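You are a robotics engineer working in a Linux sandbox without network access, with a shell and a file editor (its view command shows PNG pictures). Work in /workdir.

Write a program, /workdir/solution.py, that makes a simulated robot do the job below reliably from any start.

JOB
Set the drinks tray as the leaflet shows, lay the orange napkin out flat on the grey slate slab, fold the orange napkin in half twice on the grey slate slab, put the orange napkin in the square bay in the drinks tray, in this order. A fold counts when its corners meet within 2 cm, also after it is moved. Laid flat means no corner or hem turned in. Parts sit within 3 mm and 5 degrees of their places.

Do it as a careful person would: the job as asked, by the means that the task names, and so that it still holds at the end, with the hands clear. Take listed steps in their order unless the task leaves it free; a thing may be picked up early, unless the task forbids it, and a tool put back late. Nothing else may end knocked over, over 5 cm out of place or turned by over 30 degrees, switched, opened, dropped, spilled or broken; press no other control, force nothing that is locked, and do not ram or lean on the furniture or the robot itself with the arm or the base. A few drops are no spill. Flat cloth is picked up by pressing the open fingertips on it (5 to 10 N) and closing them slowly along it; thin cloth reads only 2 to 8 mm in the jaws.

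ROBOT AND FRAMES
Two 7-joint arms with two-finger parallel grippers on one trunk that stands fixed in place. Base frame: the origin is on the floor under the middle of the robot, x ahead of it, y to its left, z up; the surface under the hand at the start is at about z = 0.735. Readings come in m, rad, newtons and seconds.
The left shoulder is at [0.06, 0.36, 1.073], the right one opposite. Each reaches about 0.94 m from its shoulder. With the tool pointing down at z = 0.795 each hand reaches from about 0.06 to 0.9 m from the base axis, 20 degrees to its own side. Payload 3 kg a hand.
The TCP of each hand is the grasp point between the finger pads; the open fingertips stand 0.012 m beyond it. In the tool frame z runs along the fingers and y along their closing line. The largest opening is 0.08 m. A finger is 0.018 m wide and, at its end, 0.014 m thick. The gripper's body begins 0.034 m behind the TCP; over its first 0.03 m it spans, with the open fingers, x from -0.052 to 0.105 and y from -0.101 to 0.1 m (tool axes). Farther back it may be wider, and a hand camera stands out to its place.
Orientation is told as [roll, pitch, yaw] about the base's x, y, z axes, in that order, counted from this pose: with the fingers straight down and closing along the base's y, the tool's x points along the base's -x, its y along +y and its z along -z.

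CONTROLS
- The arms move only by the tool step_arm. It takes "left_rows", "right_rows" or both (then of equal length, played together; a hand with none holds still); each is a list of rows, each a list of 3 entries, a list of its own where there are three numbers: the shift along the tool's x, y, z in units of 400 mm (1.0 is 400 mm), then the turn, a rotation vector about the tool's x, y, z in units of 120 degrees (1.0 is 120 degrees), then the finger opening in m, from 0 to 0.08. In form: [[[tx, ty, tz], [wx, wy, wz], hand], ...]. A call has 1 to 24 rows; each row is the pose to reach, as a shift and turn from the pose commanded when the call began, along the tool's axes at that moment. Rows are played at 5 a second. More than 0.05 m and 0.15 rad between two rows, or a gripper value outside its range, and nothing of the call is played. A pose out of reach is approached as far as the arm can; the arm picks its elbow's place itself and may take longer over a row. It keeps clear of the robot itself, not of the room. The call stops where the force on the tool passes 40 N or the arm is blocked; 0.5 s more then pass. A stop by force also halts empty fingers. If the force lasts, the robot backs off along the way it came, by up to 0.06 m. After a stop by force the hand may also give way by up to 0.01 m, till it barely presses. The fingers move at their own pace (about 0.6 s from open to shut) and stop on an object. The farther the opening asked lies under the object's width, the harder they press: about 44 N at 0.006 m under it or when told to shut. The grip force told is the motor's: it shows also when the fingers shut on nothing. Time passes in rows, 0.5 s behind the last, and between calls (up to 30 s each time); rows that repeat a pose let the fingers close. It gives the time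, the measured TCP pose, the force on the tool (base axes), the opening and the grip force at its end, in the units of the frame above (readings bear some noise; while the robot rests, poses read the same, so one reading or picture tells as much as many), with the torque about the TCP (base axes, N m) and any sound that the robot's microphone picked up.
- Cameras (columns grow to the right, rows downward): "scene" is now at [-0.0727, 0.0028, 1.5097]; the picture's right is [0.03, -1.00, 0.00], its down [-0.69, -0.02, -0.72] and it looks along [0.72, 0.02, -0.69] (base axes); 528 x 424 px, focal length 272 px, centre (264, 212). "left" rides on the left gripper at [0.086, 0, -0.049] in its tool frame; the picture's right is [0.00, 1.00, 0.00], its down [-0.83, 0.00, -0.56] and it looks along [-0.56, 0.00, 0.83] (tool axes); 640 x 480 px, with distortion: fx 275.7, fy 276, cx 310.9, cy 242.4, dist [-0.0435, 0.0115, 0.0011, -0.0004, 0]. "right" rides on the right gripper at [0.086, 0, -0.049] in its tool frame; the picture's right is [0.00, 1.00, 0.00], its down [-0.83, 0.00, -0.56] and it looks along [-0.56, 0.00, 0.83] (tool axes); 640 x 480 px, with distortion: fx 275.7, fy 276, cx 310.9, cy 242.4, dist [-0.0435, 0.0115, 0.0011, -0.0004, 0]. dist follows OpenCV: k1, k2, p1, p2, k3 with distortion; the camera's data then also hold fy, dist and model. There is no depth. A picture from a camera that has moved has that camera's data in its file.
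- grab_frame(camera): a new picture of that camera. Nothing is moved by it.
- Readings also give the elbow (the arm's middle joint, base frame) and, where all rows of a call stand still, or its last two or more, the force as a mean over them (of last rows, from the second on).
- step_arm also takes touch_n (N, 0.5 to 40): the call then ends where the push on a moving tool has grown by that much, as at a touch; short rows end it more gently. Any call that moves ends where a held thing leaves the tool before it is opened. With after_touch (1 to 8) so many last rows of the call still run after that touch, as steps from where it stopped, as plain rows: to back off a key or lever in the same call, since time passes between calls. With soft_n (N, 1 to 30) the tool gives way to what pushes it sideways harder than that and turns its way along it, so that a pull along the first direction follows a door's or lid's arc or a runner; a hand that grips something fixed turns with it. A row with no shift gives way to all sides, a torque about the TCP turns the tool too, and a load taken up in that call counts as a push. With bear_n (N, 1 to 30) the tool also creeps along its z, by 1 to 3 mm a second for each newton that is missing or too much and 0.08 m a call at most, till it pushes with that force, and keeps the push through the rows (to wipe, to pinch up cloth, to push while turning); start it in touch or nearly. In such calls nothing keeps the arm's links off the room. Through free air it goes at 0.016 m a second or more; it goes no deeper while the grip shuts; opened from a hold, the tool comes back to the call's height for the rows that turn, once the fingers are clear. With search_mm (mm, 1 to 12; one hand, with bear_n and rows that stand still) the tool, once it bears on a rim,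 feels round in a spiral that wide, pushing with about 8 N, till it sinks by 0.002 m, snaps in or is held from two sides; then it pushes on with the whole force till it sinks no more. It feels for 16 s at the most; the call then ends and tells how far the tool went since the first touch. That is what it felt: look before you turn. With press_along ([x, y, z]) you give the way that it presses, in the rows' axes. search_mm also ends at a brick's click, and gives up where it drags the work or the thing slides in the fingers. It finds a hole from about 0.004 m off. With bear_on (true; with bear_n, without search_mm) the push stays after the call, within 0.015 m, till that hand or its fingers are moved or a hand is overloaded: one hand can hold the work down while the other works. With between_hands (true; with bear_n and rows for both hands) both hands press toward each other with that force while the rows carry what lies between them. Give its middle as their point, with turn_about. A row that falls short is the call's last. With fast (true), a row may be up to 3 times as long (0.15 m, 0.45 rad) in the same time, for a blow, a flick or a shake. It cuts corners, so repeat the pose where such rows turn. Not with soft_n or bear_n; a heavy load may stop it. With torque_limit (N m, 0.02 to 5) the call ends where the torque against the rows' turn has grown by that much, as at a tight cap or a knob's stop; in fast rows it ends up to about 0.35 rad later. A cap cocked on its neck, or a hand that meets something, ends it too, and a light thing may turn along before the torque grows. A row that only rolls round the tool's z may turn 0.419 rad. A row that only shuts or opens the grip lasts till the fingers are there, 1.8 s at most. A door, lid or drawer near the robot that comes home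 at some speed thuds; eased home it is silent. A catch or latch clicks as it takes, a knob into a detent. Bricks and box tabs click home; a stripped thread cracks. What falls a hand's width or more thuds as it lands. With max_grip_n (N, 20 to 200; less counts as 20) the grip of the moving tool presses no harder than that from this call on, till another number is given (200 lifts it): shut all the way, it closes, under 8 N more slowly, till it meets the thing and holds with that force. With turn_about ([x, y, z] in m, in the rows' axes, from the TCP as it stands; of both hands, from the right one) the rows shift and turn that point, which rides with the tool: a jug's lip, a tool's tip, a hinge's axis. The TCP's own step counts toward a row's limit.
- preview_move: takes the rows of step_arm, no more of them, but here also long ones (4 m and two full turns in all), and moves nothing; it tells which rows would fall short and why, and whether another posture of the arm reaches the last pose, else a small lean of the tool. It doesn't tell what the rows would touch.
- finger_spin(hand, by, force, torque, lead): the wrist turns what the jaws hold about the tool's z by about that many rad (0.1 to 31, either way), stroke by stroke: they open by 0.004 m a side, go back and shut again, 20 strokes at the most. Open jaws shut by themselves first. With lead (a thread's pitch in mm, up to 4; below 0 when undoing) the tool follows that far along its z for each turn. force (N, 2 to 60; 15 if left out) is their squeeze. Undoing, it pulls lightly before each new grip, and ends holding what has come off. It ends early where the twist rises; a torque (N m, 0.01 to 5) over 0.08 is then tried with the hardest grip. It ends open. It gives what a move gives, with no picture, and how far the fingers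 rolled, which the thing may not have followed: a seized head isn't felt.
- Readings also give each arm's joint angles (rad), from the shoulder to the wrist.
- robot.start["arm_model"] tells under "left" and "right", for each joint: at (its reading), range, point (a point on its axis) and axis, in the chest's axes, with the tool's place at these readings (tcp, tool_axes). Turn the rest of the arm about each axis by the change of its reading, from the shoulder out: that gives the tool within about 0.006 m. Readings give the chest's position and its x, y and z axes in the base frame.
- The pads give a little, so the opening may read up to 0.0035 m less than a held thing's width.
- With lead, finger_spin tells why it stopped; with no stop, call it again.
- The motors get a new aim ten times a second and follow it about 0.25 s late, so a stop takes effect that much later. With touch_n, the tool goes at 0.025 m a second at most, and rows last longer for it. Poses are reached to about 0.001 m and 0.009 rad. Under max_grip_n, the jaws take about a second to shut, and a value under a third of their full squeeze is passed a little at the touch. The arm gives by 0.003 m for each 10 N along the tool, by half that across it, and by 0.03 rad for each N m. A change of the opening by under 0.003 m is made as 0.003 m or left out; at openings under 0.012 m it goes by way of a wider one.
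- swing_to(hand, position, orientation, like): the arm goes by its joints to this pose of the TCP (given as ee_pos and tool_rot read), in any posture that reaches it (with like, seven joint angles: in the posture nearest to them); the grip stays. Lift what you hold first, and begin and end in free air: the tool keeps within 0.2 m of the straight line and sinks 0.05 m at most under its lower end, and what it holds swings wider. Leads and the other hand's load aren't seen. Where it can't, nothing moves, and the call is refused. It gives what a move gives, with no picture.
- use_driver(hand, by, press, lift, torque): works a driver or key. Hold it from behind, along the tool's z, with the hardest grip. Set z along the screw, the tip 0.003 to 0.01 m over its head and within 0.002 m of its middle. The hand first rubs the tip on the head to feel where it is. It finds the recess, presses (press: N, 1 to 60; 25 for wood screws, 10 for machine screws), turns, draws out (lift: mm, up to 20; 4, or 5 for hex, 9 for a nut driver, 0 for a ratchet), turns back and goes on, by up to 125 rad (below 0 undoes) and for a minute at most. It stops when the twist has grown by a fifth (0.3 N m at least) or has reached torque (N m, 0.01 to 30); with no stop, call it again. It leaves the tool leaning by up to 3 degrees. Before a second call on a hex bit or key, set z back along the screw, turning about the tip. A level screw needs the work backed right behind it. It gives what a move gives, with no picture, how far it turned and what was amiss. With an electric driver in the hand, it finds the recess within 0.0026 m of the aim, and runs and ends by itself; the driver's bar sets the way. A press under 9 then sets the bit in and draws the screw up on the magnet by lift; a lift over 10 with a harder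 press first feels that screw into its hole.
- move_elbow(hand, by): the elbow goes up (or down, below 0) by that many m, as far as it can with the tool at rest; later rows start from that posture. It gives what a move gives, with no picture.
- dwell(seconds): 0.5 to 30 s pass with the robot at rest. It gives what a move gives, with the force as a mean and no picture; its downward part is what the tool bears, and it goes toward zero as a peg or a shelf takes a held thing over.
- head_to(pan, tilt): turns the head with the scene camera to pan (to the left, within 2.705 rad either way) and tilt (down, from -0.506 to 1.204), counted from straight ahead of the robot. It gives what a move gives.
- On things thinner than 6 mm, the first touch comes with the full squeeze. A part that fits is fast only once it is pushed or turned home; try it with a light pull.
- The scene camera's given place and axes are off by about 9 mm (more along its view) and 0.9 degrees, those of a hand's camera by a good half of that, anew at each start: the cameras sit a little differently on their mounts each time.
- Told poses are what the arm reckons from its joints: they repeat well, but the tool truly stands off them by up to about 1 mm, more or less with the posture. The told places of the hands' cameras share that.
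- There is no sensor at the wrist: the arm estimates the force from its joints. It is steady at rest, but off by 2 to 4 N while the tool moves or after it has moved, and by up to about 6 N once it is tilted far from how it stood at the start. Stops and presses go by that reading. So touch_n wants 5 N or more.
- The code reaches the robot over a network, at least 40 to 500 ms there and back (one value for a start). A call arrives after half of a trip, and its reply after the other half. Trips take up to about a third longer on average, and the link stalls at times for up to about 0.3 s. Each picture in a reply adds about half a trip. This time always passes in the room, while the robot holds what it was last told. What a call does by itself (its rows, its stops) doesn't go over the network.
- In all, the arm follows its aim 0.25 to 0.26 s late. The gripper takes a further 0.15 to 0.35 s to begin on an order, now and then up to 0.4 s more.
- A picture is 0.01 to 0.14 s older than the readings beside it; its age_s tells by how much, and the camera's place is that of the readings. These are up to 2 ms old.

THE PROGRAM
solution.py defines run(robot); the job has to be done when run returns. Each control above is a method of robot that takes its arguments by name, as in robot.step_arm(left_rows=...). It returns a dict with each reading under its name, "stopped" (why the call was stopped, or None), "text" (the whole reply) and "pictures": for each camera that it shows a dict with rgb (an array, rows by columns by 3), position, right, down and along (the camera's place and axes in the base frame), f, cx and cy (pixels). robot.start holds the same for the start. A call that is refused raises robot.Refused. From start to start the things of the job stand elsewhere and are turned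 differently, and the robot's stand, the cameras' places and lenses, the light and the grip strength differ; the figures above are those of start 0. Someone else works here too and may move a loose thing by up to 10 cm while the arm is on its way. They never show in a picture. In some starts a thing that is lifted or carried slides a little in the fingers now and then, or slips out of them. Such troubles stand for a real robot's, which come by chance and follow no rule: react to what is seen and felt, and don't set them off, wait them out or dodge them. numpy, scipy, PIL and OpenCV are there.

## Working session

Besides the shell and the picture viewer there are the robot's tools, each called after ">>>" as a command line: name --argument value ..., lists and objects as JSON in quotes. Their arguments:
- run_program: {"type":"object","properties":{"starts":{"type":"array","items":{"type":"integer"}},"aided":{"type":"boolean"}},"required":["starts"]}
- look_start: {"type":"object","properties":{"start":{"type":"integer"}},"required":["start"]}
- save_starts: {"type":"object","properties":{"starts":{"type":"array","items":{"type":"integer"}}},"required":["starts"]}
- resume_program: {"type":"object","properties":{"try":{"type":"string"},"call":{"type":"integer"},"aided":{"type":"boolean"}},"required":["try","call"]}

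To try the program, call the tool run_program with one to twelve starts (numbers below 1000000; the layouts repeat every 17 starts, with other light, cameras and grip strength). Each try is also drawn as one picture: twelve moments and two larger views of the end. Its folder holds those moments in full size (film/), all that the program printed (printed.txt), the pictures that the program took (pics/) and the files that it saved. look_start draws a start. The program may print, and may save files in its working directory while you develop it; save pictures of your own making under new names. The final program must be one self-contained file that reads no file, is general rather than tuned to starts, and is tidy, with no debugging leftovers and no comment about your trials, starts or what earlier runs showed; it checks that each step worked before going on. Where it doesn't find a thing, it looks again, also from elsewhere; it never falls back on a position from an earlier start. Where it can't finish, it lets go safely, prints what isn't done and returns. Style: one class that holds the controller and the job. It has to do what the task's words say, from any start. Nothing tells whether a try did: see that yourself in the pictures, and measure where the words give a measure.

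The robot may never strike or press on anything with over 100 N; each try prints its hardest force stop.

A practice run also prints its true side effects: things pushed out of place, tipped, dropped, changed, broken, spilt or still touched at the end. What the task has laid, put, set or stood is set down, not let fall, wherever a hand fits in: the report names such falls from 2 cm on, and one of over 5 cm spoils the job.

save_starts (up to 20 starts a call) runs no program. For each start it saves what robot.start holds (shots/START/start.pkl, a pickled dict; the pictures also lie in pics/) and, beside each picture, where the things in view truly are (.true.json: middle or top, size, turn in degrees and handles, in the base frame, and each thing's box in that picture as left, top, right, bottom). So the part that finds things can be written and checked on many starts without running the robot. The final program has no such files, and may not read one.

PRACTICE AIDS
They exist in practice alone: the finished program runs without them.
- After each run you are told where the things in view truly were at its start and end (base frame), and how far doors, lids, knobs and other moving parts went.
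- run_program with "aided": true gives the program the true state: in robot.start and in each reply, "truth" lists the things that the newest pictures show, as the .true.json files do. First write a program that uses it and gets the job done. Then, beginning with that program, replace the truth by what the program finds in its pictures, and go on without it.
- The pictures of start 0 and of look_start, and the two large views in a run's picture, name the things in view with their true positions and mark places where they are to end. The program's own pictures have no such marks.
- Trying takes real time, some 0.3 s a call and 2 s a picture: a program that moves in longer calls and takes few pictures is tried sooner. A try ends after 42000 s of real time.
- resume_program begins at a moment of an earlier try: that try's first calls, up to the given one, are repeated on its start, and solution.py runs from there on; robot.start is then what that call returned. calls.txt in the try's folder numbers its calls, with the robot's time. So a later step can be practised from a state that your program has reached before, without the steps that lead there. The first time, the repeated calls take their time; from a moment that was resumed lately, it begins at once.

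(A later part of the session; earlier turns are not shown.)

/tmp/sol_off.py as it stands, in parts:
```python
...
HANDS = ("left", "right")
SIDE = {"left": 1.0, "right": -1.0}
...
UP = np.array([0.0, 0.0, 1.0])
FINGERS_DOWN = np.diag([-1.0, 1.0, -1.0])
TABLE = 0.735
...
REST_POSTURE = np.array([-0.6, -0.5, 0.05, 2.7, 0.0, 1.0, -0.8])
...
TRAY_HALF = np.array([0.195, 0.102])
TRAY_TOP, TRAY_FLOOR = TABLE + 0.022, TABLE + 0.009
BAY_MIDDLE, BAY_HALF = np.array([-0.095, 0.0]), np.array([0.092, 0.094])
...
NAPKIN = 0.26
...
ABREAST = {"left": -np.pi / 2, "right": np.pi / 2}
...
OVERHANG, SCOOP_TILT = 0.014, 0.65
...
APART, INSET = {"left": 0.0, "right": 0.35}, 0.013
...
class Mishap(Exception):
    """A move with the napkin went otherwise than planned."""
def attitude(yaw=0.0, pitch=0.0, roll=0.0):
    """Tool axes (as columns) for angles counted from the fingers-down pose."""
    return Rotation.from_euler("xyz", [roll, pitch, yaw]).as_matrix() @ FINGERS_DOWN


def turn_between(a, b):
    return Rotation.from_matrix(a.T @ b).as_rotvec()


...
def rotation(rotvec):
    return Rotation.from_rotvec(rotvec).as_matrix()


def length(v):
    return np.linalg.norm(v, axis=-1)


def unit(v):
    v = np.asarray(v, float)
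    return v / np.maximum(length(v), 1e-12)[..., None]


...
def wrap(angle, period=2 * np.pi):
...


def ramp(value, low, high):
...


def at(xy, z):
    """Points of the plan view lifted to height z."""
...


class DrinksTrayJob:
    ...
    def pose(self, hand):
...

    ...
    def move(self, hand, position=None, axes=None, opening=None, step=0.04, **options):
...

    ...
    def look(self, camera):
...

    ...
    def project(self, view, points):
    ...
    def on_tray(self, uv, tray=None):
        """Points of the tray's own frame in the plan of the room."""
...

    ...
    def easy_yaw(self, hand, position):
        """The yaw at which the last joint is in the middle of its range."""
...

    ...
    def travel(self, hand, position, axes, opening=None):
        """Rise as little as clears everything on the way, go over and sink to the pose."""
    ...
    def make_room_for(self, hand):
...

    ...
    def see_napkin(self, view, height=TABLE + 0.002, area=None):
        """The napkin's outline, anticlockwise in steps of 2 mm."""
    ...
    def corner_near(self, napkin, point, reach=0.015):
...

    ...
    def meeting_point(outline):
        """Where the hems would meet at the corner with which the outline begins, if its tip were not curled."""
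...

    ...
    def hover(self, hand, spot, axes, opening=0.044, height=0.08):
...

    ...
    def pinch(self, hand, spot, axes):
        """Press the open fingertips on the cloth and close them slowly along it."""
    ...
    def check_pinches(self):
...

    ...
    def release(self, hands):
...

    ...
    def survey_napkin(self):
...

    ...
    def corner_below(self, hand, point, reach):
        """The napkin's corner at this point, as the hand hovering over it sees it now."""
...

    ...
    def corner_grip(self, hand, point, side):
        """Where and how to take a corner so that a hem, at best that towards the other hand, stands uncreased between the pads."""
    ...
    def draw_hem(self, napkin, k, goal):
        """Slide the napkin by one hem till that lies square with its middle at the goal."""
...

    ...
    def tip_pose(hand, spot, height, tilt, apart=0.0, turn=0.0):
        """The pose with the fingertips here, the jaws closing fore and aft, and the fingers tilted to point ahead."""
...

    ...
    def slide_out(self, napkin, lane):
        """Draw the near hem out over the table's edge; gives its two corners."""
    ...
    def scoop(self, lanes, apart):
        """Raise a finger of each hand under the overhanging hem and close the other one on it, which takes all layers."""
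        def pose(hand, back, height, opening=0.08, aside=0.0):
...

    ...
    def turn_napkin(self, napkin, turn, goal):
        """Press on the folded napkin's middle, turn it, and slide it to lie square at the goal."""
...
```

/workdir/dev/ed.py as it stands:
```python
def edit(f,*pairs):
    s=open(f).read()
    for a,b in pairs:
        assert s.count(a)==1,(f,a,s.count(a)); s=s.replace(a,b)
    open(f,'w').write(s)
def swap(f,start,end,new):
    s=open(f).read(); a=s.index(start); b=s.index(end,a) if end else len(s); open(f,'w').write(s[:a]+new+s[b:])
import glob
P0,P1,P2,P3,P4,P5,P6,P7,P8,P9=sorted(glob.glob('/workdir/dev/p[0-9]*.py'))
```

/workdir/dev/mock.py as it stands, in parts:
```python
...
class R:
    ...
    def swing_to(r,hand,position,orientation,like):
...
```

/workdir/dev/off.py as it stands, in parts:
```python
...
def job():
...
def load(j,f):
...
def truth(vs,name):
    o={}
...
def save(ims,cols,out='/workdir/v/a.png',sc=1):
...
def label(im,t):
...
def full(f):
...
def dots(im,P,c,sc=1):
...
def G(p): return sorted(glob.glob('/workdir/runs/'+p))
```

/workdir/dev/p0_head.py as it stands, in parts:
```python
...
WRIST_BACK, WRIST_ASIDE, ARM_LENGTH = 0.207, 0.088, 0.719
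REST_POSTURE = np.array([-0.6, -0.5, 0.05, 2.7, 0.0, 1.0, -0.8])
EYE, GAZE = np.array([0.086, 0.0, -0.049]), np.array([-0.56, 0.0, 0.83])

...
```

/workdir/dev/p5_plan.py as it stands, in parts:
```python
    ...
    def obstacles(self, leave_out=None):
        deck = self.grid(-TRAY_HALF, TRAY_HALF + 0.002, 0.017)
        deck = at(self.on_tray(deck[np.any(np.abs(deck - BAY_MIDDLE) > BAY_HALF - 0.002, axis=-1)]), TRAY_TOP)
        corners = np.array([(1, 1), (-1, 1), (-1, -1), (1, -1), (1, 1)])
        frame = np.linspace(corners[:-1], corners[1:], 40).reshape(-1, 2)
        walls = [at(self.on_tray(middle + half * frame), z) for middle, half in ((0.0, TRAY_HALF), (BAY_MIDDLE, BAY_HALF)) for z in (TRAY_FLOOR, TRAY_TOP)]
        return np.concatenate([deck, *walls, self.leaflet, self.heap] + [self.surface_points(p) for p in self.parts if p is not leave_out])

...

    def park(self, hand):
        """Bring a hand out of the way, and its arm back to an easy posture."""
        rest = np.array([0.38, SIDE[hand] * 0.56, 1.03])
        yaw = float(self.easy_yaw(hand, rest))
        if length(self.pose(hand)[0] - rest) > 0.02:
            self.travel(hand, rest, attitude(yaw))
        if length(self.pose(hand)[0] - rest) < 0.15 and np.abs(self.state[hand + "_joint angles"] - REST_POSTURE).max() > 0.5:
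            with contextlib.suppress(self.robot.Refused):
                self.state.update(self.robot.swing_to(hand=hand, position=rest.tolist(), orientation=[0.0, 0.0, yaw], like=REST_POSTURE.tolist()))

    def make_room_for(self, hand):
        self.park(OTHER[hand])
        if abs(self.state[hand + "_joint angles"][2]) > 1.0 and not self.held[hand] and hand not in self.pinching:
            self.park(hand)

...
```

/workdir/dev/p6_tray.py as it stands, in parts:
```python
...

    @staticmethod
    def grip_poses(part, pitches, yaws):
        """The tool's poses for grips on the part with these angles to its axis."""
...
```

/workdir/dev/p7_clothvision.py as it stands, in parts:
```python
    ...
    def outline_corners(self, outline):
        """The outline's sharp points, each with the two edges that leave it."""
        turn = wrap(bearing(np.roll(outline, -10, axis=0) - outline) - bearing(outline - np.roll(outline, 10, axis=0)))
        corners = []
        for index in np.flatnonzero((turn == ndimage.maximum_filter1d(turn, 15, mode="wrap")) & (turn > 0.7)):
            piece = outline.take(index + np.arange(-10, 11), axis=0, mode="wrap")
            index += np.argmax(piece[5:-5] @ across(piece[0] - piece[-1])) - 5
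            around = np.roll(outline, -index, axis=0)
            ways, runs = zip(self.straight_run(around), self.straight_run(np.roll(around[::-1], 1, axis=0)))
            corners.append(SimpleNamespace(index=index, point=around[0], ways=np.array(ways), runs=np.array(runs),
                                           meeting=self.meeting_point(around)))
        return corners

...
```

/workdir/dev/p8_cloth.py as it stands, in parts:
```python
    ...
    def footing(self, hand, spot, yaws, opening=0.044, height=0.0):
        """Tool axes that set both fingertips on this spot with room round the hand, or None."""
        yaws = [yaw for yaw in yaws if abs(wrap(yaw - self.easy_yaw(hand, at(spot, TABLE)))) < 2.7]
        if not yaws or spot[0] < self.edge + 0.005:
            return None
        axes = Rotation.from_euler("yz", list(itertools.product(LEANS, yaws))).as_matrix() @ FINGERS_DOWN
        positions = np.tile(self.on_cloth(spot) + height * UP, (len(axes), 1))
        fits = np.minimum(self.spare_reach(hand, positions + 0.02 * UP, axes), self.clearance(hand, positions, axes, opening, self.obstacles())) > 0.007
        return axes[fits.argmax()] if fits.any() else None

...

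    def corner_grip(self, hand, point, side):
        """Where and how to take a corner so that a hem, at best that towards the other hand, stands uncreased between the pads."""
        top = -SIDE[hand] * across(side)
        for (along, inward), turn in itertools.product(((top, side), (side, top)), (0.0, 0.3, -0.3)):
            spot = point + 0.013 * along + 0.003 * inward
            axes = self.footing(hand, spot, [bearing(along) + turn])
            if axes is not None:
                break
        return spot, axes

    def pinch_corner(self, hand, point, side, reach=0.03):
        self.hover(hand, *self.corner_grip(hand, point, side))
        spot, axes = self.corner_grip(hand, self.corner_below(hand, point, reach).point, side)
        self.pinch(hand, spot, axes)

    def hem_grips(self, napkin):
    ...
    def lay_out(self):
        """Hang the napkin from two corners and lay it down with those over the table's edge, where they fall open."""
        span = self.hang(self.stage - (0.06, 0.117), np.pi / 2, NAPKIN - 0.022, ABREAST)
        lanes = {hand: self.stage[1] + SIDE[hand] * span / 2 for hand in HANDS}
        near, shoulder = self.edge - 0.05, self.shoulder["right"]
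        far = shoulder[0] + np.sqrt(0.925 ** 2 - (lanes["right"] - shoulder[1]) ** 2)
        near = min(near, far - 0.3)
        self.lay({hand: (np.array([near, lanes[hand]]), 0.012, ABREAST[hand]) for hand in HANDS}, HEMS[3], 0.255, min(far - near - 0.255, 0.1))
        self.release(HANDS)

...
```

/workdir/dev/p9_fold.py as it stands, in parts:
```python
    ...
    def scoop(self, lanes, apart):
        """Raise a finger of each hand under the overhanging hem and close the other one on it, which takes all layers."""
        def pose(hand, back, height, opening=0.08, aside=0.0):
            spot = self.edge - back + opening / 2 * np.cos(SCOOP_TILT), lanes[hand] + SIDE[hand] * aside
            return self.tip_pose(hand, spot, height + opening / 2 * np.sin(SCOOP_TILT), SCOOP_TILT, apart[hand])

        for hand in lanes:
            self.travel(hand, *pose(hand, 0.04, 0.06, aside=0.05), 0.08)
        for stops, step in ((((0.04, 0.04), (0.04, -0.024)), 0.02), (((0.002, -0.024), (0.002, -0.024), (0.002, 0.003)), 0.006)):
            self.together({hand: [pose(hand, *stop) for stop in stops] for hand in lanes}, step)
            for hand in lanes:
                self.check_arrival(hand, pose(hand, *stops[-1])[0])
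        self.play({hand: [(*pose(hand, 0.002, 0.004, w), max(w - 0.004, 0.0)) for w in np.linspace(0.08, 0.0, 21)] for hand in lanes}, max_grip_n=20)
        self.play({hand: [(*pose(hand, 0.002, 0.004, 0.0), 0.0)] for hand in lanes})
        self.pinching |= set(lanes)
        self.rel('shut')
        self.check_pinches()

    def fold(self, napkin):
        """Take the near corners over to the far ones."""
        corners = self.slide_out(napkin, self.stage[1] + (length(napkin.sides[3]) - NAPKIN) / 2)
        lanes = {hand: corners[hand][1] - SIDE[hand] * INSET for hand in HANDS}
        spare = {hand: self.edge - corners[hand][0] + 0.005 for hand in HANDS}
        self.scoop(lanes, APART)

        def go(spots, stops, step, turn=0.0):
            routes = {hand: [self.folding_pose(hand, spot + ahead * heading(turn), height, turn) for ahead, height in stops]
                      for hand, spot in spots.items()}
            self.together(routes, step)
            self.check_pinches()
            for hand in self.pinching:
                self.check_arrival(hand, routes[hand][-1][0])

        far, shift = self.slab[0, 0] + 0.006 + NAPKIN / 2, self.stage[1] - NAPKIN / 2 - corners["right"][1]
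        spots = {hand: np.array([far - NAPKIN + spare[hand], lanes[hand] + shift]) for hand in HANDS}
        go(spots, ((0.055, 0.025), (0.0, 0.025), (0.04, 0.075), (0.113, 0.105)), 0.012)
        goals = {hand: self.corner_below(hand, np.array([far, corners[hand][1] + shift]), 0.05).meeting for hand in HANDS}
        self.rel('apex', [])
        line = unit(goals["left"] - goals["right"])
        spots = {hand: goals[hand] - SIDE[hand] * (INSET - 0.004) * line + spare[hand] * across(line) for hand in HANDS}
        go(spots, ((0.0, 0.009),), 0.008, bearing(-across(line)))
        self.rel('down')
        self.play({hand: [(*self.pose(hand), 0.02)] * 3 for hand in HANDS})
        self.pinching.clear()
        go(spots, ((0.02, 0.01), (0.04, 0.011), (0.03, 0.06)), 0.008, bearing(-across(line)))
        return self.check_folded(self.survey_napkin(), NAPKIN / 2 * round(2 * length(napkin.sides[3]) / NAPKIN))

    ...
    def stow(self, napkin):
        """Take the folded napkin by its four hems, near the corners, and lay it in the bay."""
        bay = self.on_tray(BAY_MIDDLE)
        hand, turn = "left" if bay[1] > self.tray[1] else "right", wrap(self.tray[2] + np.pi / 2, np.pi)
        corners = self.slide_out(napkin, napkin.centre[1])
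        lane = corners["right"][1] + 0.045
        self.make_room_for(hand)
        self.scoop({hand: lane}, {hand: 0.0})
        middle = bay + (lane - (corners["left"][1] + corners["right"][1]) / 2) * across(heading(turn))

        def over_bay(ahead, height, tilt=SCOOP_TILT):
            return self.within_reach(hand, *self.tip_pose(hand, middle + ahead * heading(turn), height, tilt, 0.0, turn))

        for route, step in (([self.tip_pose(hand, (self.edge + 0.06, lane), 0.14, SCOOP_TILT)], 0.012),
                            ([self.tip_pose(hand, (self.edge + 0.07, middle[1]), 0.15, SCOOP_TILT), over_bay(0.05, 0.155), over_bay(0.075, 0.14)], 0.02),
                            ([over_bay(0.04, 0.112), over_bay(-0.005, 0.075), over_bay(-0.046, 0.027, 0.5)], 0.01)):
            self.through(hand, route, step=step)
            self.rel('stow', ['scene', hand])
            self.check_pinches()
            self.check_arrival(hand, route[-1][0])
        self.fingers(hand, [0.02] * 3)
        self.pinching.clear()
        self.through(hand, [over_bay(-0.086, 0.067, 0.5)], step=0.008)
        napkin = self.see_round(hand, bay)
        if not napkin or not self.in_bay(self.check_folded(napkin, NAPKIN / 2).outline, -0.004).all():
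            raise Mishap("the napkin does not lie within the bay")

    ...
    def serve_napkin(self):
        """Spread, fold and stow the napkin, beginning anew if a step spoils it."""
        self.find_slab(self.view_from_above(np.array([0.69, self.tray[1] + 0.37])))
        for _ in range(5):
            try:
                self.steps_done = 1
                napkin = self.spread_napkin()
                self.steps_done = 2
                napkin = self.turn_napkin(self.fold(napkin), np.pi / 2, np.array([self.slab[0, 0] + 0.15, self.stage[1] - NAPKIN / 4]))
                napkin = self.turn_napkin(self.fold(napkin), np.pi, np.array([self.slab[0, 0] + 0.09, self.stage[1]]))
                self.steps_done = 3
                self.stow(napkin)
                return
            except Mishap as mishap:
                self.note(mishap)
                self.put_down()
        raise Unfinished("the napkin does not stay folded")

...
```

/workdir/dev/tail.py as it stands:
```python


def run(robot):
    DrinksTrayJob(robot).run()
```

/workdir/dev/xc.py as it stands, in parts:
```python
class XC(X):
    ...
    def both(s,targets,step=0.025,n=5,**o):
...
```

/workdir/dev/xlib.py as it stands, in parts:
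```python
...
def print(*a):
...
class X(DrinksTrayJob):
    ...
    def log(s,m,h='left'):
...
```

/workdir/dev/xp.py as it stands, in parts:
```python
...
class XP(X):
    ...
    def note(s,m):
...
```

```bash
cd /workdir && cat dev/pv.py dev/crop.py dev/zc.py; python3 dev/pv.py 4 1.2 runs/035_start51/{135,136,141,144,149,187,188,193,195,196,201,203}*.pkl
```

```text
# pv.py cols mm/px files: sharpened plan views round the napkin with true corners
exec(open('/workdir/dev/off.py').read())
ims=[]
for f in sys.argv[3:]:
    j,v=full(f); T=truth([v],'napkin')[0]; C=np.array(T['corners']+T['own_corners']); m=float(sys.argv[2])/1000
    P=j.grid(C[:,:2].min(0)-0.025,C[:,:2].max(0)+0.025,m)[::-1,::-1]; c=j.plan_view(v,at(P,C[:,2].min()+0.002))[0]
    im=label(c+1.2*(c-cv2.GaussianBlur(c,(0,0),3)),f.split('/')[-2].replace('start','')+'/'+os.path.basename(f)[:3])
    for q in T['own_corners']: cv2.circle(im,tuple(((P[0,0]-q[:2])/m)[::-1].round().astype(int).tolist()),2,(0,0,255),-1)
    ims.append(im)
save(ims,int(sys.argv[1]))
# usage: crop.py cols scale x0 y0 x1 y1 files...
exec(open('/workdir/dev/off.py').read())
c,sc=int(sys.argv[1]),float(sys.argv[2]); x0,y0,x1,y1=map(int,sys.argv[3:7])
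save([label(cv2.resize(pickle.load(open(f,'rb'))['pic']['rgb'][y0:y1,x0:x1],None,fx=sc,fy=sc,interpolation=cv2.INTER_CUBIC if sc>1 else cv2.INTER_AREA),f.split('start')[1][:-4]) for f in sys.argv[7:]],c)
# zc.py cols half_px scale x y files : zoom on the true corner nearest (x,y)
exec(open('/workdir/dev/off.py').read())
ims=[]; r=int(sys.argv[2]); k=float(sys.argv[3])
for f in sys.argv[6:]:
    j,v=full(f); C=np.array(truth([v],'napkin')[0]['own_corners']); q=np.array(sys.argv[4:6],float)
    if not q.any(): q=v.tool[0][:2]
    c=C[length(C[:,:2]-q).argmin()]; u,w=j.project(v,c).round().astype(int)+200
    c=cv2.resize(np.pad(v.raw,((200,200),(200,200),(0,0)))[w-r:w+r,u-r:u+r],None,fx=k,fy=k,interpolation=cv2.INTER_CUBIC).astype(float)
    im=label((c+0.8*(c-cv2.GaussianBlur(c,(0,0),6)))*1.2,f[-14:]); cv2.circle(im,(int(r*k),)*2,2,(0,0,255),-1); ims.append(im)
save(ims,int(sys.argv[1]))
```

View /workdir/v/a.png

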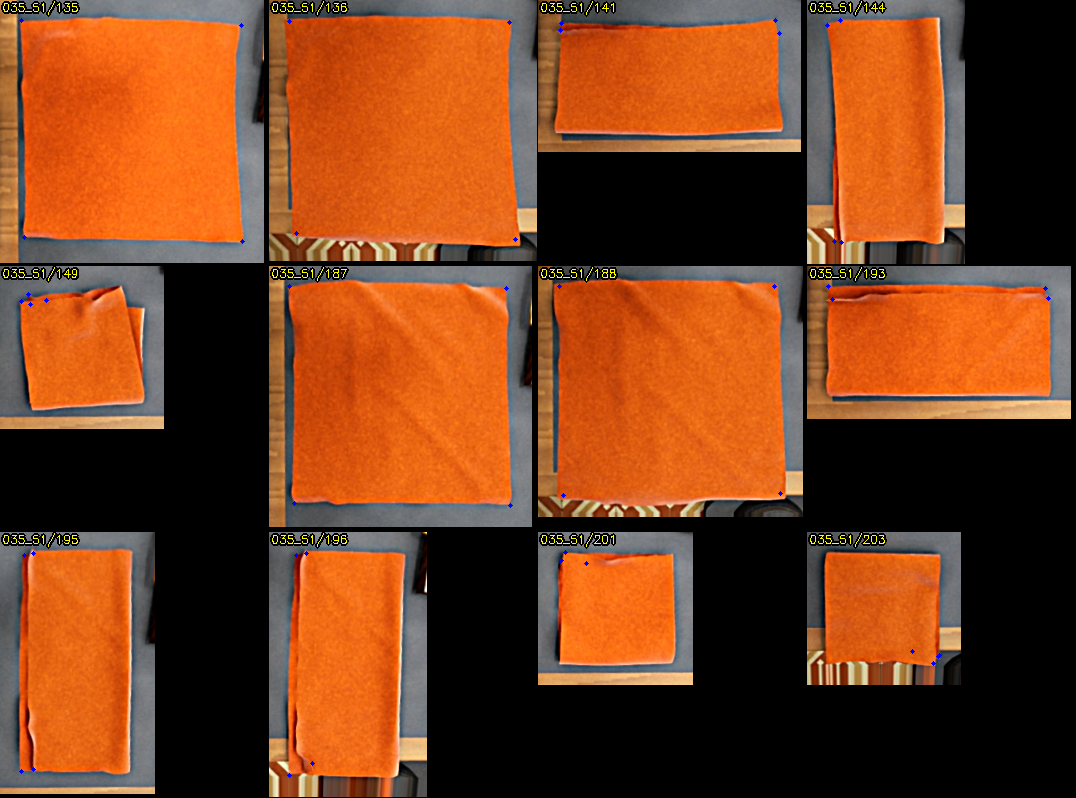

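```bash
cd /workdir && cat > dev/t_droop.py <<'E'
import glob,re,json,sys
for f in sorted(sum((glob.glob(f'runs/{r}*/log.txt') for r in sys.argv[1:]),[])):
    L=[l for l in open(f) if l.startswith(('C ','NOTE','REL shut'))]
    for i,l in enumerate(L[:-1]):
        if l.startswith('C ') and re.match(r'NOTE \[[\d. ]+\] 0\.5',L[i+1]):
            C=json.loads(l[l.index('[['):l.index(']]')+2]); op=l.split('open')[1].split()[0]
            near=sorted([c for c in C if c[0]<560],key=lambda c:c[1]); far=sorted([c for c in C if c[0]>=560],key=lambda c:c[1])
            rel=[x.split(None,2)[2].strip() for x in L[i+2:i+4] if x.startswith('REL')]
            nxt=[x for x in L[i+1:] if x.startswith('C ')][:1]
            print(f[5:16],op,[(c[0],c[2]) for c in near],[c[0] for c in far],L[i+1][5:-7],*rel,'->',[c[2] for c in json.loads(nxt[0][nxt[0].index('[['):nxt[0].index(']]')+2])] if nxt and rel else '',nxt[0].split('gaps')[1].strip() if nxt and rel else '')
E
python3 dev/t_droop.py 033 034 035 | sed 's/, /,/g'
```

```text
035_start51 0.96 [(498,5),(506,-12)] [758,760] [0.4985 0.5017] ->  
035_start51 0.96 [(499,5),(506,-12)] [759,761] [0.5001 0.5029] left 9.4 [[11,-3,0]] right 1.8 [[5,0,17]] -> [1,1,13,1] [ 15  16 257 259 262 263]
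035_start51 0.5 [(495,13),(496,-3)] [761,756] [0.4926 0.5039] left 2.5 [[-3,1,26],[10,0,17]] right 2.5 [] -> [1,1,1,4] [12 12 13 20 22 30]
035_start51 0.95 [(509,-13),(507,-12)] [758,758] [0.4993 0.4978] left 2.2 [[6,1,-2]] right 9.0 [[13,-2,2]] -> [1,4,17,16] [ 18  22 257 260 261 266]
035_start51 0.51 [(510,17),(496,-1)] [763,760] [0.4938 0.5011] left 2.9 [[9,0,16],[-20,5,6]] right 2.2 [] -> [11,4,12,3] [ 8 10 14 30 32 32]
035_start51 0.27 [(509,4),(508,11),(499,10),(514,3)] [] [0.4959 0.4987] right 3.2 [[39,2,19],[45,-5,5],[46,5,8],[13,0,-2]] -> [19,13,20,11] [ 6  8 12 28 30 32]
035_start53 0.98 [(502,-11),(499,5)] [757,755] [0.4989 0.4956] left 2.3 [[13,-2,13]] right 2.0 [[-6,0,19]] -> [1,8,6,7] [  5  14 256 261 265 270]
035_start53 0.51 [(498,5),(504,6)] [769,761] [0.4952 0.5014] left 2.3 [[11,-2,15],[15,-2,6]] right 2.3 [] ->  
035_start57 0.98 [(498,12),(509,0)] [762,772] [0.4965 0.5081] left 2.3 [[12,0,3]] right 1.8 [[4,1,20]] -> [3,1,1,1] [  5   9 255 259 260 264]
035_start57 0.5 [(494,1),(497,-2)] [760,754] [0.4946 0.5003] left 2.3 [[5,1,21],[7,0,17]] right 2.3 [] -> [1,1,1,5] [ 5  6  8  9 10 11]
035_start57 0.26 [(509,0),(499,1),(503,5),(505,1)] [] [0.4974 0.497 ] ->  
035_start60 0.96 [(505,-10),(500,3)] [756,766] [0.4979 0.5007] left 1.9 [[12,0,13]] right 1.9 [[1,0,17]] -> [2,17,8,1] [  2   9 258 259 259 261]
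035_start60 0.49 [(498,1),(499,-2)] [759,757] [0.4967 0.5009] left 2.9 [[15,1,17],[16,-1,15]] right 2.3 [] -> [8,7,3,9] [2 3 3 6 7 8]
035_start60 0.26 [(500,6),(497,7),(498,9),(498,2)] [] [0.4931 0.4974] right 3.8 [[43,2,18],[43,-4,13],[38,-6,13],[42,3,19]] -> [16,16,10,17] [1 2 2 7 7 8]
035_start63 0.94 [(504,-9),(505,-13)] [753,759] [0.4963 0.5   ] left 1.9 [[8,0,20]] right 2.4 [[9,-1,10]] -> [-12,1,1,-1] [245 254 263 267 356 372]
035_start63 0.95 [(501,-12),(507,-1)] [746,770] [0.4972 0.5111] ->  
035_start63 0.95 [(504,-12),(501,-12)] [749,759] [0.5004 0.4991] left 1.9 [[8,0,21]] right 2.4 [[10,0,10]] -> [-12,1,1,-10] [245 255 260 266 354 371]
035_start63 0.95 [(505,-12),(503,-10)] [749,763] [0.4994 0.5023] left 1.9 [[11,0,18]] right 2.6 [[8,0,6]] -> [-13,1,1,-10] [243 256 259 266 355 369]
035_start63 0.95 [(504,-13),(503,-10)] [746,762] [0.5    0.5014] left 1.9 [[10,0,19]] right 2.2 [[6,0,7]] ->  
```

```bash
cd /workdir
cat > dev/t_apex.py <<'E'
exec(open('dev/off.py').read())
ims=[]
for r in sys.argv[1:]:
    fs=G(r+'/*.pkl')
    for i,f in enumerate(fs[:-1]):
        if 'low' in f and 'low' in fs[i+1] and 'study' in fs[i-1]:
            for g in (f,fs[i+1]):
                j,v=full(g); j.__dict__.update(pickle.load(open(f'runs/{r}/state.pk','rb')))
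                n=j.see_napkin(v); h=v.camera; p=np.array([j.slab[0,0]+0.136,v.tool[0][1]+SIDE[h]*0.013])
                c=j.corner_near(n,p,0.05)
                try:
                    C=np.array(truth([v],'napkin')[0]['own_corners']); C=C[C[:,2]<0.77]
                except Exception: C=np.zeros((0,3))
                print(r,g[-10:-7],h,c and (np.round(c.point*1e3),np.round(c.meeting*1e3)),[np.round(q*1e3-[0,0,735]).astype(int).tolist() for q in C if abs(q[1]-p[1])<0.05])
                im=v.raw.copy(); dots(im,j.project(v,at(n.outline,TABLE+0.002)),(0,255,255))
                if c: cv2.circle(im,tuple(j.project(v,at(c.meeting,TABLE+0.002)).round().astype(int).tolist()),4,(0,0,255),1)
                ims.append(label(im,r[-2:]+'/'+g[-10:-7]))
pickle.dump(ims,open('/tmp/ims.pkl','wb')); save(ims[:8],4,sc=0.6)
E
python3 dev/t_apex.py 035_start51 035_start53 035_start57 035_start60
```

```text
035_start51 138 left (array([674., 479.]), array([676., 482.])) [[676, 480, 1]]
035_start51 139 right (array([667., 217.]), array([673., 219.])) [[670, 218, 1]]
035_start51 146 left (array([661., 354.]), array([671., 354.])) [[670, 334, 1], [662, 352, 1]]
035_start51 147 right (array([687., 258.]), array([687., 258.])) []
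035_start51 190 left (array([670., 483.]), array([670., 483.])) [[672, 484, 1]]
035_start51 191 right (array([676., 225.]), array([671., 223.])) [[676, 225, 3]]
035_start51 198 left (array([673., 340.]), array([678., 345.])) [[671, 341, 5], [671, 331, 18]]
035_start51 199 right (array([677., 210.]), array([680., 210.])) []
035_start53 103 left (array([679., 377.]), array([683., 382.])) [[671, 382, 12]]
035_start53 104 right (array([662., 119.]), array([665., 117.])) [[664, 120, 1]]
035_start57 098 left (array([682., 514.]), array([688., 516.])) [[685, 512, 1]]
035_start57 099 right (array([675., 253.]), array([672., 253.])) [[677, 253, 2]]
035_start57 106 left (array([666., 397.]), array([670., 397.])) [[668, 396, 1], [673, 388, 1]]
035_start57 107 right (array([690., 275.]), array([680., 270.])) []
035_start60 115 left (array([676., 469.]), array([680., 473.])) [[677, 470, 1]]
035_start60 116 right (array([681., 225.]), array([677., 215.])) [[670, 214, 14]]
035_start60 123 left (array([677., 322.]), array([673., 325.])) [[669, 328, 16], [673, 326, 8]]
035_start60 124 right (array([682., 211.]), array([676., 208.])) []
```

View /workdir/v/a.png

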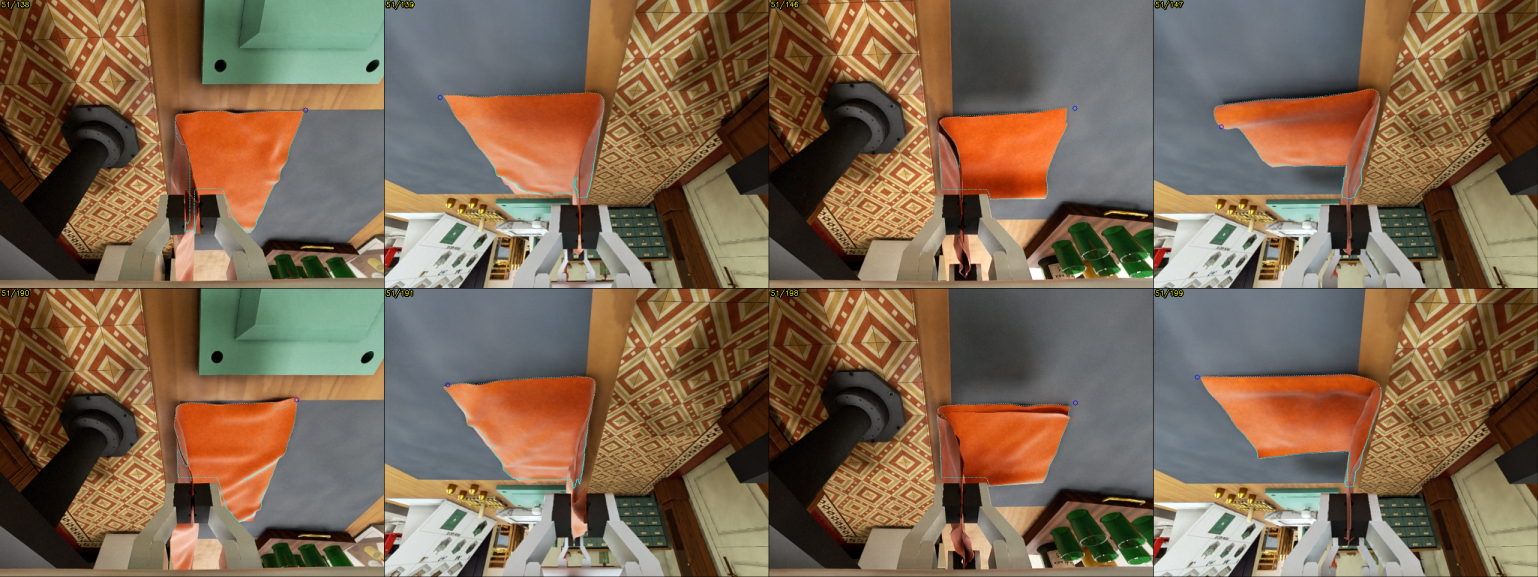

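```bash
cd /workdir && cat > dev/ik.py <<'E'
exec(open('/workdir/dev/off.py').read())
J=job(); AM=J.state['arm_model']; CH=np.array(J.state['chest position'])
def fk(h,q,links=False):
    m=AM[h]; R=np.eye(3); t=np.zeros(3); P=[]
    for a,p,d in zip(np.array(m['axis']),np.array(m['point']),np.array(q)-m['at']):
        P.append(R@p+t+CH); r=rotation(a*d); t=t+R@(p-r@p); R=R@r
    out=R@m['tcp']+t+CH, R@np.array(m['tool_axes']).T
    return (*out,np.array(P)) if links else out
def ik(h,pos,ax,like,w=0.003):
    lo,hi=np.array(AM[h]['range']).T
    def f(q,w=w):
        p,R=fk(h,q); return np.r_[p-pos,0.3*turn_between(R,ax),w*(q-like)]
    q=least_squares(f,np.clip(like,lo+.06,hi-.06),bounds=(lo+.05,hi-.05)).x
    return q,length(f(q)[:6])
E
cat > /tmp/t3.py <<'E'
exec(open('dev/ik.py').read())
np.set_printoptions(precision=2)
like={'left':np.array([-1.45,0.9,1.05,2.6,-2.5,0.6,0]),'right':np.array([0.1,0.9,0.75,1.9,-2.1,0.6,0.7])}
start={'left':np.array([-0.03,0.95,0.33,0.82,-0.19,1.79,0.22]),'right':REST_POSTURE}
for h,lanes in (('left',(0.16,0.22,0.35,0.51)),('right',(0.11,0.2,0.28))):
  for y in lanes:
   for ap in {APART[h],0.0}:
    pos,ax=J.tip_pose(h,(0.49,y+SIDE[h]*0.05),0.14,SCOOP_TILT,ap)
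    q,e=ik(h,pos,ax,like[h]); path=np.array([fk(h,start[h]+s*(q-start[h]))[0] for s in np.linspace(0,1,21)])
    d=unit(path[-1]-path[0]); dev=length(np.cross(path-path[0],d)).max()
    q2,e2=ik(h,*J.tip_pose(h,(0.54,y),0.0,SCOOP_TILT,ap),q)
    print(h,y,ap,q,round(e,4),'dev %.2f'%dev,'max x %.2f min z %.2f'%(path[:,0].max(),path[:,2].min()),'y',path[:,1].min().round(2),path[:,1].max().round(2),'| low',q2,round(e2,4),'elbow',fk(h,q2,1)[2][3])
E
python3 /tmp/t3.py
cat > /tmp/t4.py <<'E'
exec(open('dev/off.py').read())
for r in '034_start3 035_start51 035_start53 035_start57 035_start60'.split():
    fs=G(r+'/*.pkl')
    for i,f in enumerate(fs[:-1]):
        if 'low' in f and 'low' in fs[i+1] and 'study' in fs[i-1]:
            for g in (f,fs[i+1]):
                j,v=full(g); j.__dict__.update(pickle.load(open(f'runs/{r}/state.pk','rb')))
                n=j.see_napkin(v,TABLE+0.004); h=v.camera; p=np.array([j.slab[0,0]+0.136,v.tool[0][1]+SIDE[h]*0.013])
                a,o=((n.outline-p)*(1,SIDE[h])).T
                side=np.median(o[(abs(a+0.04)<0.018)&(abs(o)<0.045)]); end=np.median(a[(abs(o-side+0.035)<0.025)&(abs(a)<0.045)])
                C=np.array(truth([v],'napkin')[0]['own_corners']); C=C[C[:,2]<0.77]
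                print(r,g[-10:-7],h,np.round((p+[end,SIDE[h]*side])*1e3),[np.round(q*1e3-[0,0,735]).astype(int).tolist() for q in C if abs(q[1]-p[1])<0.05])
E
python3 /tmp/t4.py
```

```text
left 0.16 0.0 [-1.32  0.85  1.51  2.7  -2.1   0.88  0.23] 0.0 dev 0.18 max x 0.75 min z 0.83 y 0.21 0.38 | low [-0.85  1.2   1.07  2.39 -2.43  1.04  0.33] 0.0 elbow [0.32 0.55 1.15]
left 0.22 0.0 [-1.54  0.85  1.52  2.75 -2.17  0.77  0.12] 0.0 dev 0.20 max x 0.75 min z 0.82 y 0.26 0.43 | low [-1.05  1.21  1.07  2.45 -2.51  0.98  0.24] 0.0 elbow [0.28 0.59 1.15]
left 0.35 0.0 [-1.87  0.73  1.43  2.7  -2.27  0.42 -0.05] 0.0001 dev 0.24 max x 0.75 min z 0.86 y 0.26 0.55 | low [-1.38  1.17  1.02  2.46 -2.6   0.75  0.05] 0.0 elbow [0.19 0.65 1.16]
left 0.51 0.0 [-1.81  0.55  1.07  2.4  -2.44 -0.03 -0.04] 0.0 dev 0.27 max x 0.78 min z 0.88 y 0.26 0.68 | low [-1.52  1.03  0.88  2.26 -2.64  0.33 -0.02] 0.0 elbow [0.14 0.65 1.19]
right 0.11 0.35 [-0.12  0.52  0.84  2.21 -2.09  0.41  0.79] 0.0 dev 0.17 max x 0.59 min z 0.88 y -0.55 0.06 | low [ 0.08  1.01  0.69  1.84 -2.31  0.53  0.8 ] 0.0 elbow [ 0.36 -0.28  1.19]
right 0.11 0.0 [-0.03  0.54  0.91  2.18 -1.61  0.81  0.47] 0.0 dev 0.13 max x 0.55 min z 0.88 y -0.55 0.06 | low [ 0.21  0.99  0.7   1.8  -1.86  0.87  0.54] 0.0 elbow [ 0.34 -0.25  1.19]
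right 0.2 0.35 [ 0.04  0.7   0.86  2.01 -1.93  0.56  0.63] 0.0 dev 0.18 max x 0.60 min z 0.88 y -0.55 0.15 | low [ 0.24  1.15  0.72  1.6  -2.13  0.59  0.63] 0.0 elbow [ 0.35 -0.23  1.15]
right 0.2 0.0 [ 0.15  0.75  0.92  1.92 -1.59  0.99  0.41] 0.0 dev 0.16 max x 0.57 min z 0.88 y -0.55 0.15 | low [ 0.37  1.16  0.74  1.51 -1.77  0.96  0.41] 0.0 elbow [ 0.33 -0.19  1.14]
right 0.28 0.35 [ 0.19  0.87  0.88  1.79 -1.84  0.68  0.51] 0.0 dev 0.20 max x 0.62 min z 0.88 y -0.55 0.23 | low [ 0.4   1.3   0.75  1.31 -1.98  0.63  0.45] 0.0 elbow [ 0.33 -0.18  1.1 ]
right 0.28 0.0 [ 0.33  0.92  0.91  1.64 -1.58  1.11  0.33] 0.0001 dev 0.18 max x 0.60 min z 0.88 y -0.55 0.23 | low [ 0.56  1.34  0.77  1.13 -1.7   1.04  0.25] 0.0001 elbow [ 0.3  -0.14  1.09]
034_start3 004 left [674. 463.] [[676, 463, 1]]
034_start3 005 right [668. 202.] [[669, 204, 4]]
034_start3 012 left [672. 334.] [[670, 321, 18], [673, 332, 1]]
034_start3 013 right [678. 201.] []
035_start51 138 left [674. 481.] [[676, 480, 1]]
035_start51 139 right [670. 218.] [[670, 218, 1]]
035_start51 146 left [666. 352.] [[670, 334, 1], [662, 352, 1]]
035_start51 147 right [677. 222.] []
035_start51 190 left [677. 479.] [[672, 484, 1]]
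035_start51 191 right [674. 220.] [[676, 225, 3]]
035_start51 198 left [677. 344.] [[671, 341, 5], [671, 331, 18]]
035_start51 199 right [677. 209.] []
035_start53 103 left [681. 385.] [[671, 382, 12]]
035_start53 104 right [665. 117.] [[664, 120, 1]]
035_start57 098 left [683. 519.] [[685, 512, 1]]
035_start57 099 right [675. 253.] [[677, 253, 2]]
035_start57 106 left [672. 394.] [[668, 396, 1], [673, 388, 1]]
035_start57 107 right [676. 263.] []
035_start60 115 left [677. 473.] [[677, 470, 1]]
035_start60 116 right [674. 210.] [[670, 214, 14]]
035_start60 123 left [673. 331.] [[669, 328, 16], [673, 326, 8]]
035_start60 124 right [673. 204.] []
```

```bash
cd /workdir && mkdir -p dev/bak035 && cp dev/p[0-9]*.py dev/bak035/ && cat > /tmp/e.py <<'E'
exec(open('dev/ed.py').read())
edit(P0,('''REST_POSTURE = np.array([-0.6, -0.5, 0.05, 2.7, 0.0, 1.0, -0.8])
''','''REST_POSTURE = (-0.6, -0.5, 0.05, 2.7, 0.0, 1.0, -0.8)
# With the elbow out, a hand at the table's edge can point down and ahead: the postures for both.
EDGE_POSTURES = {"left": ((-1.4, 0.7, 1.3, 2.4, -1.0, 1.1, -0.8), (-1.8, 1.1, 1.3, 2.6, -2.3, 0.8, 0.0)),
                 "right": ((-0.1, 0.8, 1.0, 1.8, -0.9, 0.9, -0.3), (0.0, 0.9, 0.95, 1.95, -1.9, 0.7, 0.6))}
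'''))
swap(P5,'    def park(self, hand):','    def make_room_for(','''    def swing_arm(self, hand, position, axes, posture=None):
        """Go by the joints to this pose, in the posture nearest to a given one; False if the arm cannot."""
        options = {"like": list(posture)} if posture else {}
        angles = Rotation.from_matrix(axes @ FINGERS_DOWN).as_euler("xyz")
        try:
            self.state.update(self.robot.swing_to(hand=hand, position=position.tolist(), orientation=angles.tolist(), **options))
        except self.robot.Refused:
            return False
        return True

    def park(self, hand):
        """Bring a hand out of the way, and its arm back to an easy posture."""
        rest = np.array([0.38, SIDE[hand] * 0.56, 1.03])
        axes = attitude(self.easy_yaw(hand, rest))
        if length(self.pose(hand)[0] - rest) > 0.02:
            self.travel(hand, rest, axes)
        x, _, z = self.pose(hand)[0]
        if z > TABLE + (0.08 if x < 0.52 else 0.2) and np.abs(np.subtract(self.state[hand + "_joint angles"], REST_POSTURE)).max() > 0.5:
            if not self.swing_arm(hand, rest, axes, REST_POSTURE) and self.swing_arm(hand, rest, axes):
                self.swing_arm(hand, rest, axes, REST_POSTURE)

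''')
edit(P5,('''        if abs(self.state[hand + "_joint angles"][2]) > 1.0 and not self.held[hand] and hand not in self.pinching:
''','''        joints = self.state[hand + "_joint angles"]
        if (abs(joints[2]) > 1.0 or abs(joints[4]) > 2.0) and not self.held[hand] and hand not in self.pinching:
'''),
('''        frame = np.linspace(corners[:-1], corners[1:], 40).reshape(-1, 2)
        walls = [at(self.on_tray(middle + half * frame), z) for middle, half in ((0.0, TRAY_HALF), (BAY_MIDDLE, BAY_HALF)) for z in (TRAY_FLOOR, TRAY_TOP)]
''','''        walls = [at(self.on_tray(middle + half * np.linspace(corners[:-1], corners[1:], count).reshape(-1, 2)), TRAY_TOP - 0.004)
                 for middle, half, count in ((0.0, TRAY_HALF, 40), (BAY_MIDDLE, BAY_HALF, 20))]
'''))
edit(P7,('''            corners.append(SimpleNamespace(index=index, point=around[0], ways=np.array(ways), runs=np.array(runs),
                                           meeting=self.meeting_point(around)))
''','''            corners.append(SimpleNamespace(index=index, point=around[0], ways=np.array(ways), runs=np.array(runs)))
'''))
swap(P7,'    @staticmethod\n    def meeting_point(','    @staticmethod\n    def depth_in','')
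edit(P8,('if not yaws or spot[0] < self.edge + 0.005:','if not yaws or (not height and spot[0] < self.edge + 0.005):'),
('''    def corner_grip(self, hand, point, side):''','''    def corner_grip(self, hand, point, side, inset=0.0):'''),
('spot = point + 0.013 * along + 0.003 * inward','spot = point + 0.013 * along + inset * inward'),
('''        self.hover(hand, *self.corner_grip(hand, point, side))
        spot, axes = self.corner_grip(hand, self.corner_below(hand, point, reach).point, side)
        self.pinch(hand, spot, axes)
''','''        for inset in (-0.003, 0.002, 0.008):
            self.hover(hand, *self.corner_grip(hand, point, side))
            point = self.corner_below(hand, point, reach).point
            with contextlib.suppress(Mishap):
                return self.pinch(hand, *self.corner_grip(hand, point, side, inset))
            self.release([hand])
            self.check_pinches()
        raise Mishap(f"the {hand} hand does not get hold of the napkin's corner")
'''),
('''        lanes = {hand: self.stage[1] + SIDE[hand] * span / 2 for hand in HANDS}
        near, shoulder = self.edge - 0.05, self.shoulder["right"]
        far = shoulder[0] + np.sqrt(0.925 ** 2 - (lanes["right"] - shoulder[1]) ** 2)
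        near = min(near, far - 0.3)
''','''        shoulder = self.shoulder["right"]
        middle = self.stage[1] - 0.025 * ramp(self.stage[1] - shoulder[1], 0.7, 0.745)
        lanes = {hand: middle + SIDE[hand] * span / 2 for hand in HANDS}
        far = shoulder[0] + np.sqrt(0.925 ** 2 - (lanes["right"] - shoulder[1]) ** 2)
        near = np.clip(far - 0.3, self.edge - 0.055, self.edge - 0.045)
'''))
edit(P9,('''        for hand in lanes:
            self.travel(hand, *pose(hand, 0.04, 0.06, aside=0.05), 0.08)
''','''        for hand in lanes:
            position, axes = pose(hand, 0.05, 0.13, aside=0.05)
            upright = position + 0.06 * UP, attitude(ABREAST[hand])
            if not self.swing_arm(hand, *upright, EDGE_POSTURES[hand][0]):
                self.travel(hand, *upright)
                self.swing_arm(hand, *upright, EDGE_POSTURES[hand][0])
            self.swing_arm(hand, position, axes, EDGE_POSTURES[hand][1])
            self.move(hand, *pose(hand, 0.04, 0.06, aside=0.05), 0.08)
'''),
('''    def fold(self, napkin):
        """Take the near corners over to the far ones."""
        corners = self.slide_out(napkin, self.stage[1] + (length(napkin.sides[3]) - NAPKIN) / 2)
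        lanes = {hand: corners[hand][1] - SIDE[hand] * INSET for hand in HANDS}
        spare = {hand: self.edge - corners[hand][0] + 0.005 for hand in HANDS}
        self.scoop(lanes, APART)
''','''    def take_hem(self, napkin, lane, insets, apart):
        """Get the near hem into the hands, each so far in from the corner named for it; gives the corners and the hands' lanes."""
        depth = length(napkin.sides[0])
        for _ in range(3):
            try:
                corners = self.slide_out(napkin, lane)
                lanes = {hand: corners[side][1] - SIDE[side] * inset for hand, (side, inset) in insets.items()}
                self.scoop(lanes, apart)
                return corners, lanes
            except Mishap as mishap:
                self.note(mishap)
                self.release(insets)
                self.draw_hem(self.survey_napkin(), 1, np.array([self.slab[0, 0] + 0.015 + depth, lane]))
                napkin = self.survey_napkin()
                if abs(length(napkin.sides[[0, 2]]) - depth).max() > 0.012:
                    break
        raise Mishap("the hands do not get hold of the napkin's hem")

    def far_corner(self, hand, point):
        """The corner near this point where the far hem of the lying half meets its side."""
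        napkin = self.see_napkin(self.look(hand), TABLE + 0.004)
        ahead, out = ((napkin.outline - point) * (1, SIDE[hand])).T if napkin else np.zeros((2, 0))
        side = out[(np.abs(ahead + 0.04) < 0.018) & (np.abs(out) < 0.045)]
        end = ahead[(np.abs(out - np.median(side) + 0.035) < 0.025) & (np.abs(ahead) < 0.045)] if len(side) else []
        if len(end) < 5:
            raise Mishap("the napkin has not followed the hands")
        return point + (np.median(end), SIDE[hand] * np.median(side))

    def fold(self, napkin):
        """Take the near corners over to the far ones."""
        lane = self.stage[1] + (length(napkin.sides[3]) - NAPKIN) / 2
        corners, lanes = self.take_hem(napkin, lane, {hand: (hand, INSET) for hand in HANDS}, APART)
        spare = {hand: self.edge - corners[hand][0] + 0.006 for hand in HANDS}
'''),
('self.corner_below(hand, np.array([far, corners[hand][1] + shift]), 0.05).meeting','self.far_corner(hand, np.array([far, corners[hand][1] + shift]))'),
('''        bay = self.on_tray(BAY_MIDDLE)
        hand, turn = "left" if bay[1] > self.tray[1] else "right", wrap(self.tray[2] + np.pi / 2, np.pi)
        corners = self.slide_out(napkin, napkin.centre[1])
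        lane = corners["right"][1] + 0.045
        self.make_room_for(hand)
        self.scoop({hand: lane}, {hand: 0.0})
''','''        bay = self.on_tray(BAY_MIDDLE)
        hand, turn = "left" if bay[1] > self.tray[1] else "right", wrap(self.tray[2] + np.pi / 2, np.pi)
        lane = min(self.stage[1], self.shoulder[hand][1] + 0.655)
        napkin = self.turn_napkin(napkin, np.pi, np.array([self.slab[0, 0] + 0.09, lane]))
        corners, lanes = self.take_hem(napkin, lane, {hand: ("right", 0.045)}, {hand: 0.0})
        lane = lanes[hand]
'''),
('''                napkin = self.turn_napkin(self.fold(napkin), np.pi, np.array([self.slab[0, 0] + 0.09, self.stage[1]]))
''','''                napkin = self.fold(napkin)
'''),
('''        for hand in lanes:
            position, axes = pose(hand, 0.05''','''        self.make_room_for(next(iter(lanes)))
        for hand in lanes:
            position, axes = pose(hand, 0.05'''))
E
python3 /tmp/e.py; cat dev/build.sh; cat dev/x13.py; grep -n 'grab_frame\|swing' runs/035_start63/calls.txt | awk '$2>755 && $2<800' | head; grep -n 'grab_frame' runs/035_start64/calls.txt | awk '$2>465 && $2<495'; awk '$2>755 && $2<790' runs/035_start63/calls.txt
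```

```text
#!/bin/bash
cd /workdir
if [ -z "$1" ]; then cat dev/p[0-9]*.py dev/tail.py | sed '/^ *self\.\(rel\|note\)(/d; s/except Mishap as mishap/except Mishap/; s/self\.ROUNDS/40/' > solution.py; else cat dev/p[0-9]*.py dev/xlib.py $(for f in "$@"; do echo dev/$f; done) > solution.py; fi
python3 dev/lint.py
@guarded
def run(robot):
    s=XF.resume(robot,'019_start3')
    n=s.spread_napkin(); print('FLAT',s.state['time_s'])
    n=s.fold(n)
    n=s.fold(s.turn_napkin(n,np.pi/2,np.array([s.slab[0,0]+0.15,s.stage[1]-NAPKIN/4])))
    s.stow(s.turn_napkin(n,np.pi,np.array([s.slab[0,0]+0.09,s.stage[1]])))
343:343 759.2 s grab_frame
350:350 776.3 s swing_to
352:352 781.3 s grab_frame
360:360 798.0 s grab_frame
237:237 469.6 s grab_frame
239:239 489.1 s grab_frame
341 758.3 s step_arm
342 759.1 s step_arm
343 759.2 s grab_frame
344 760.6 s step_arm
345 763.3 s step_arm
346 765.9 s step_arm
347 766.8 s step_arm
348 769.0 s step_arm
349 773.9 s step_arm
350 776.3 s swing_to
351 781.2 s step_arm
352 781.3 s grab_frame
353 785.5 s step_arm
354 787.1 s step_arm
355 788.7 s step_arm
```

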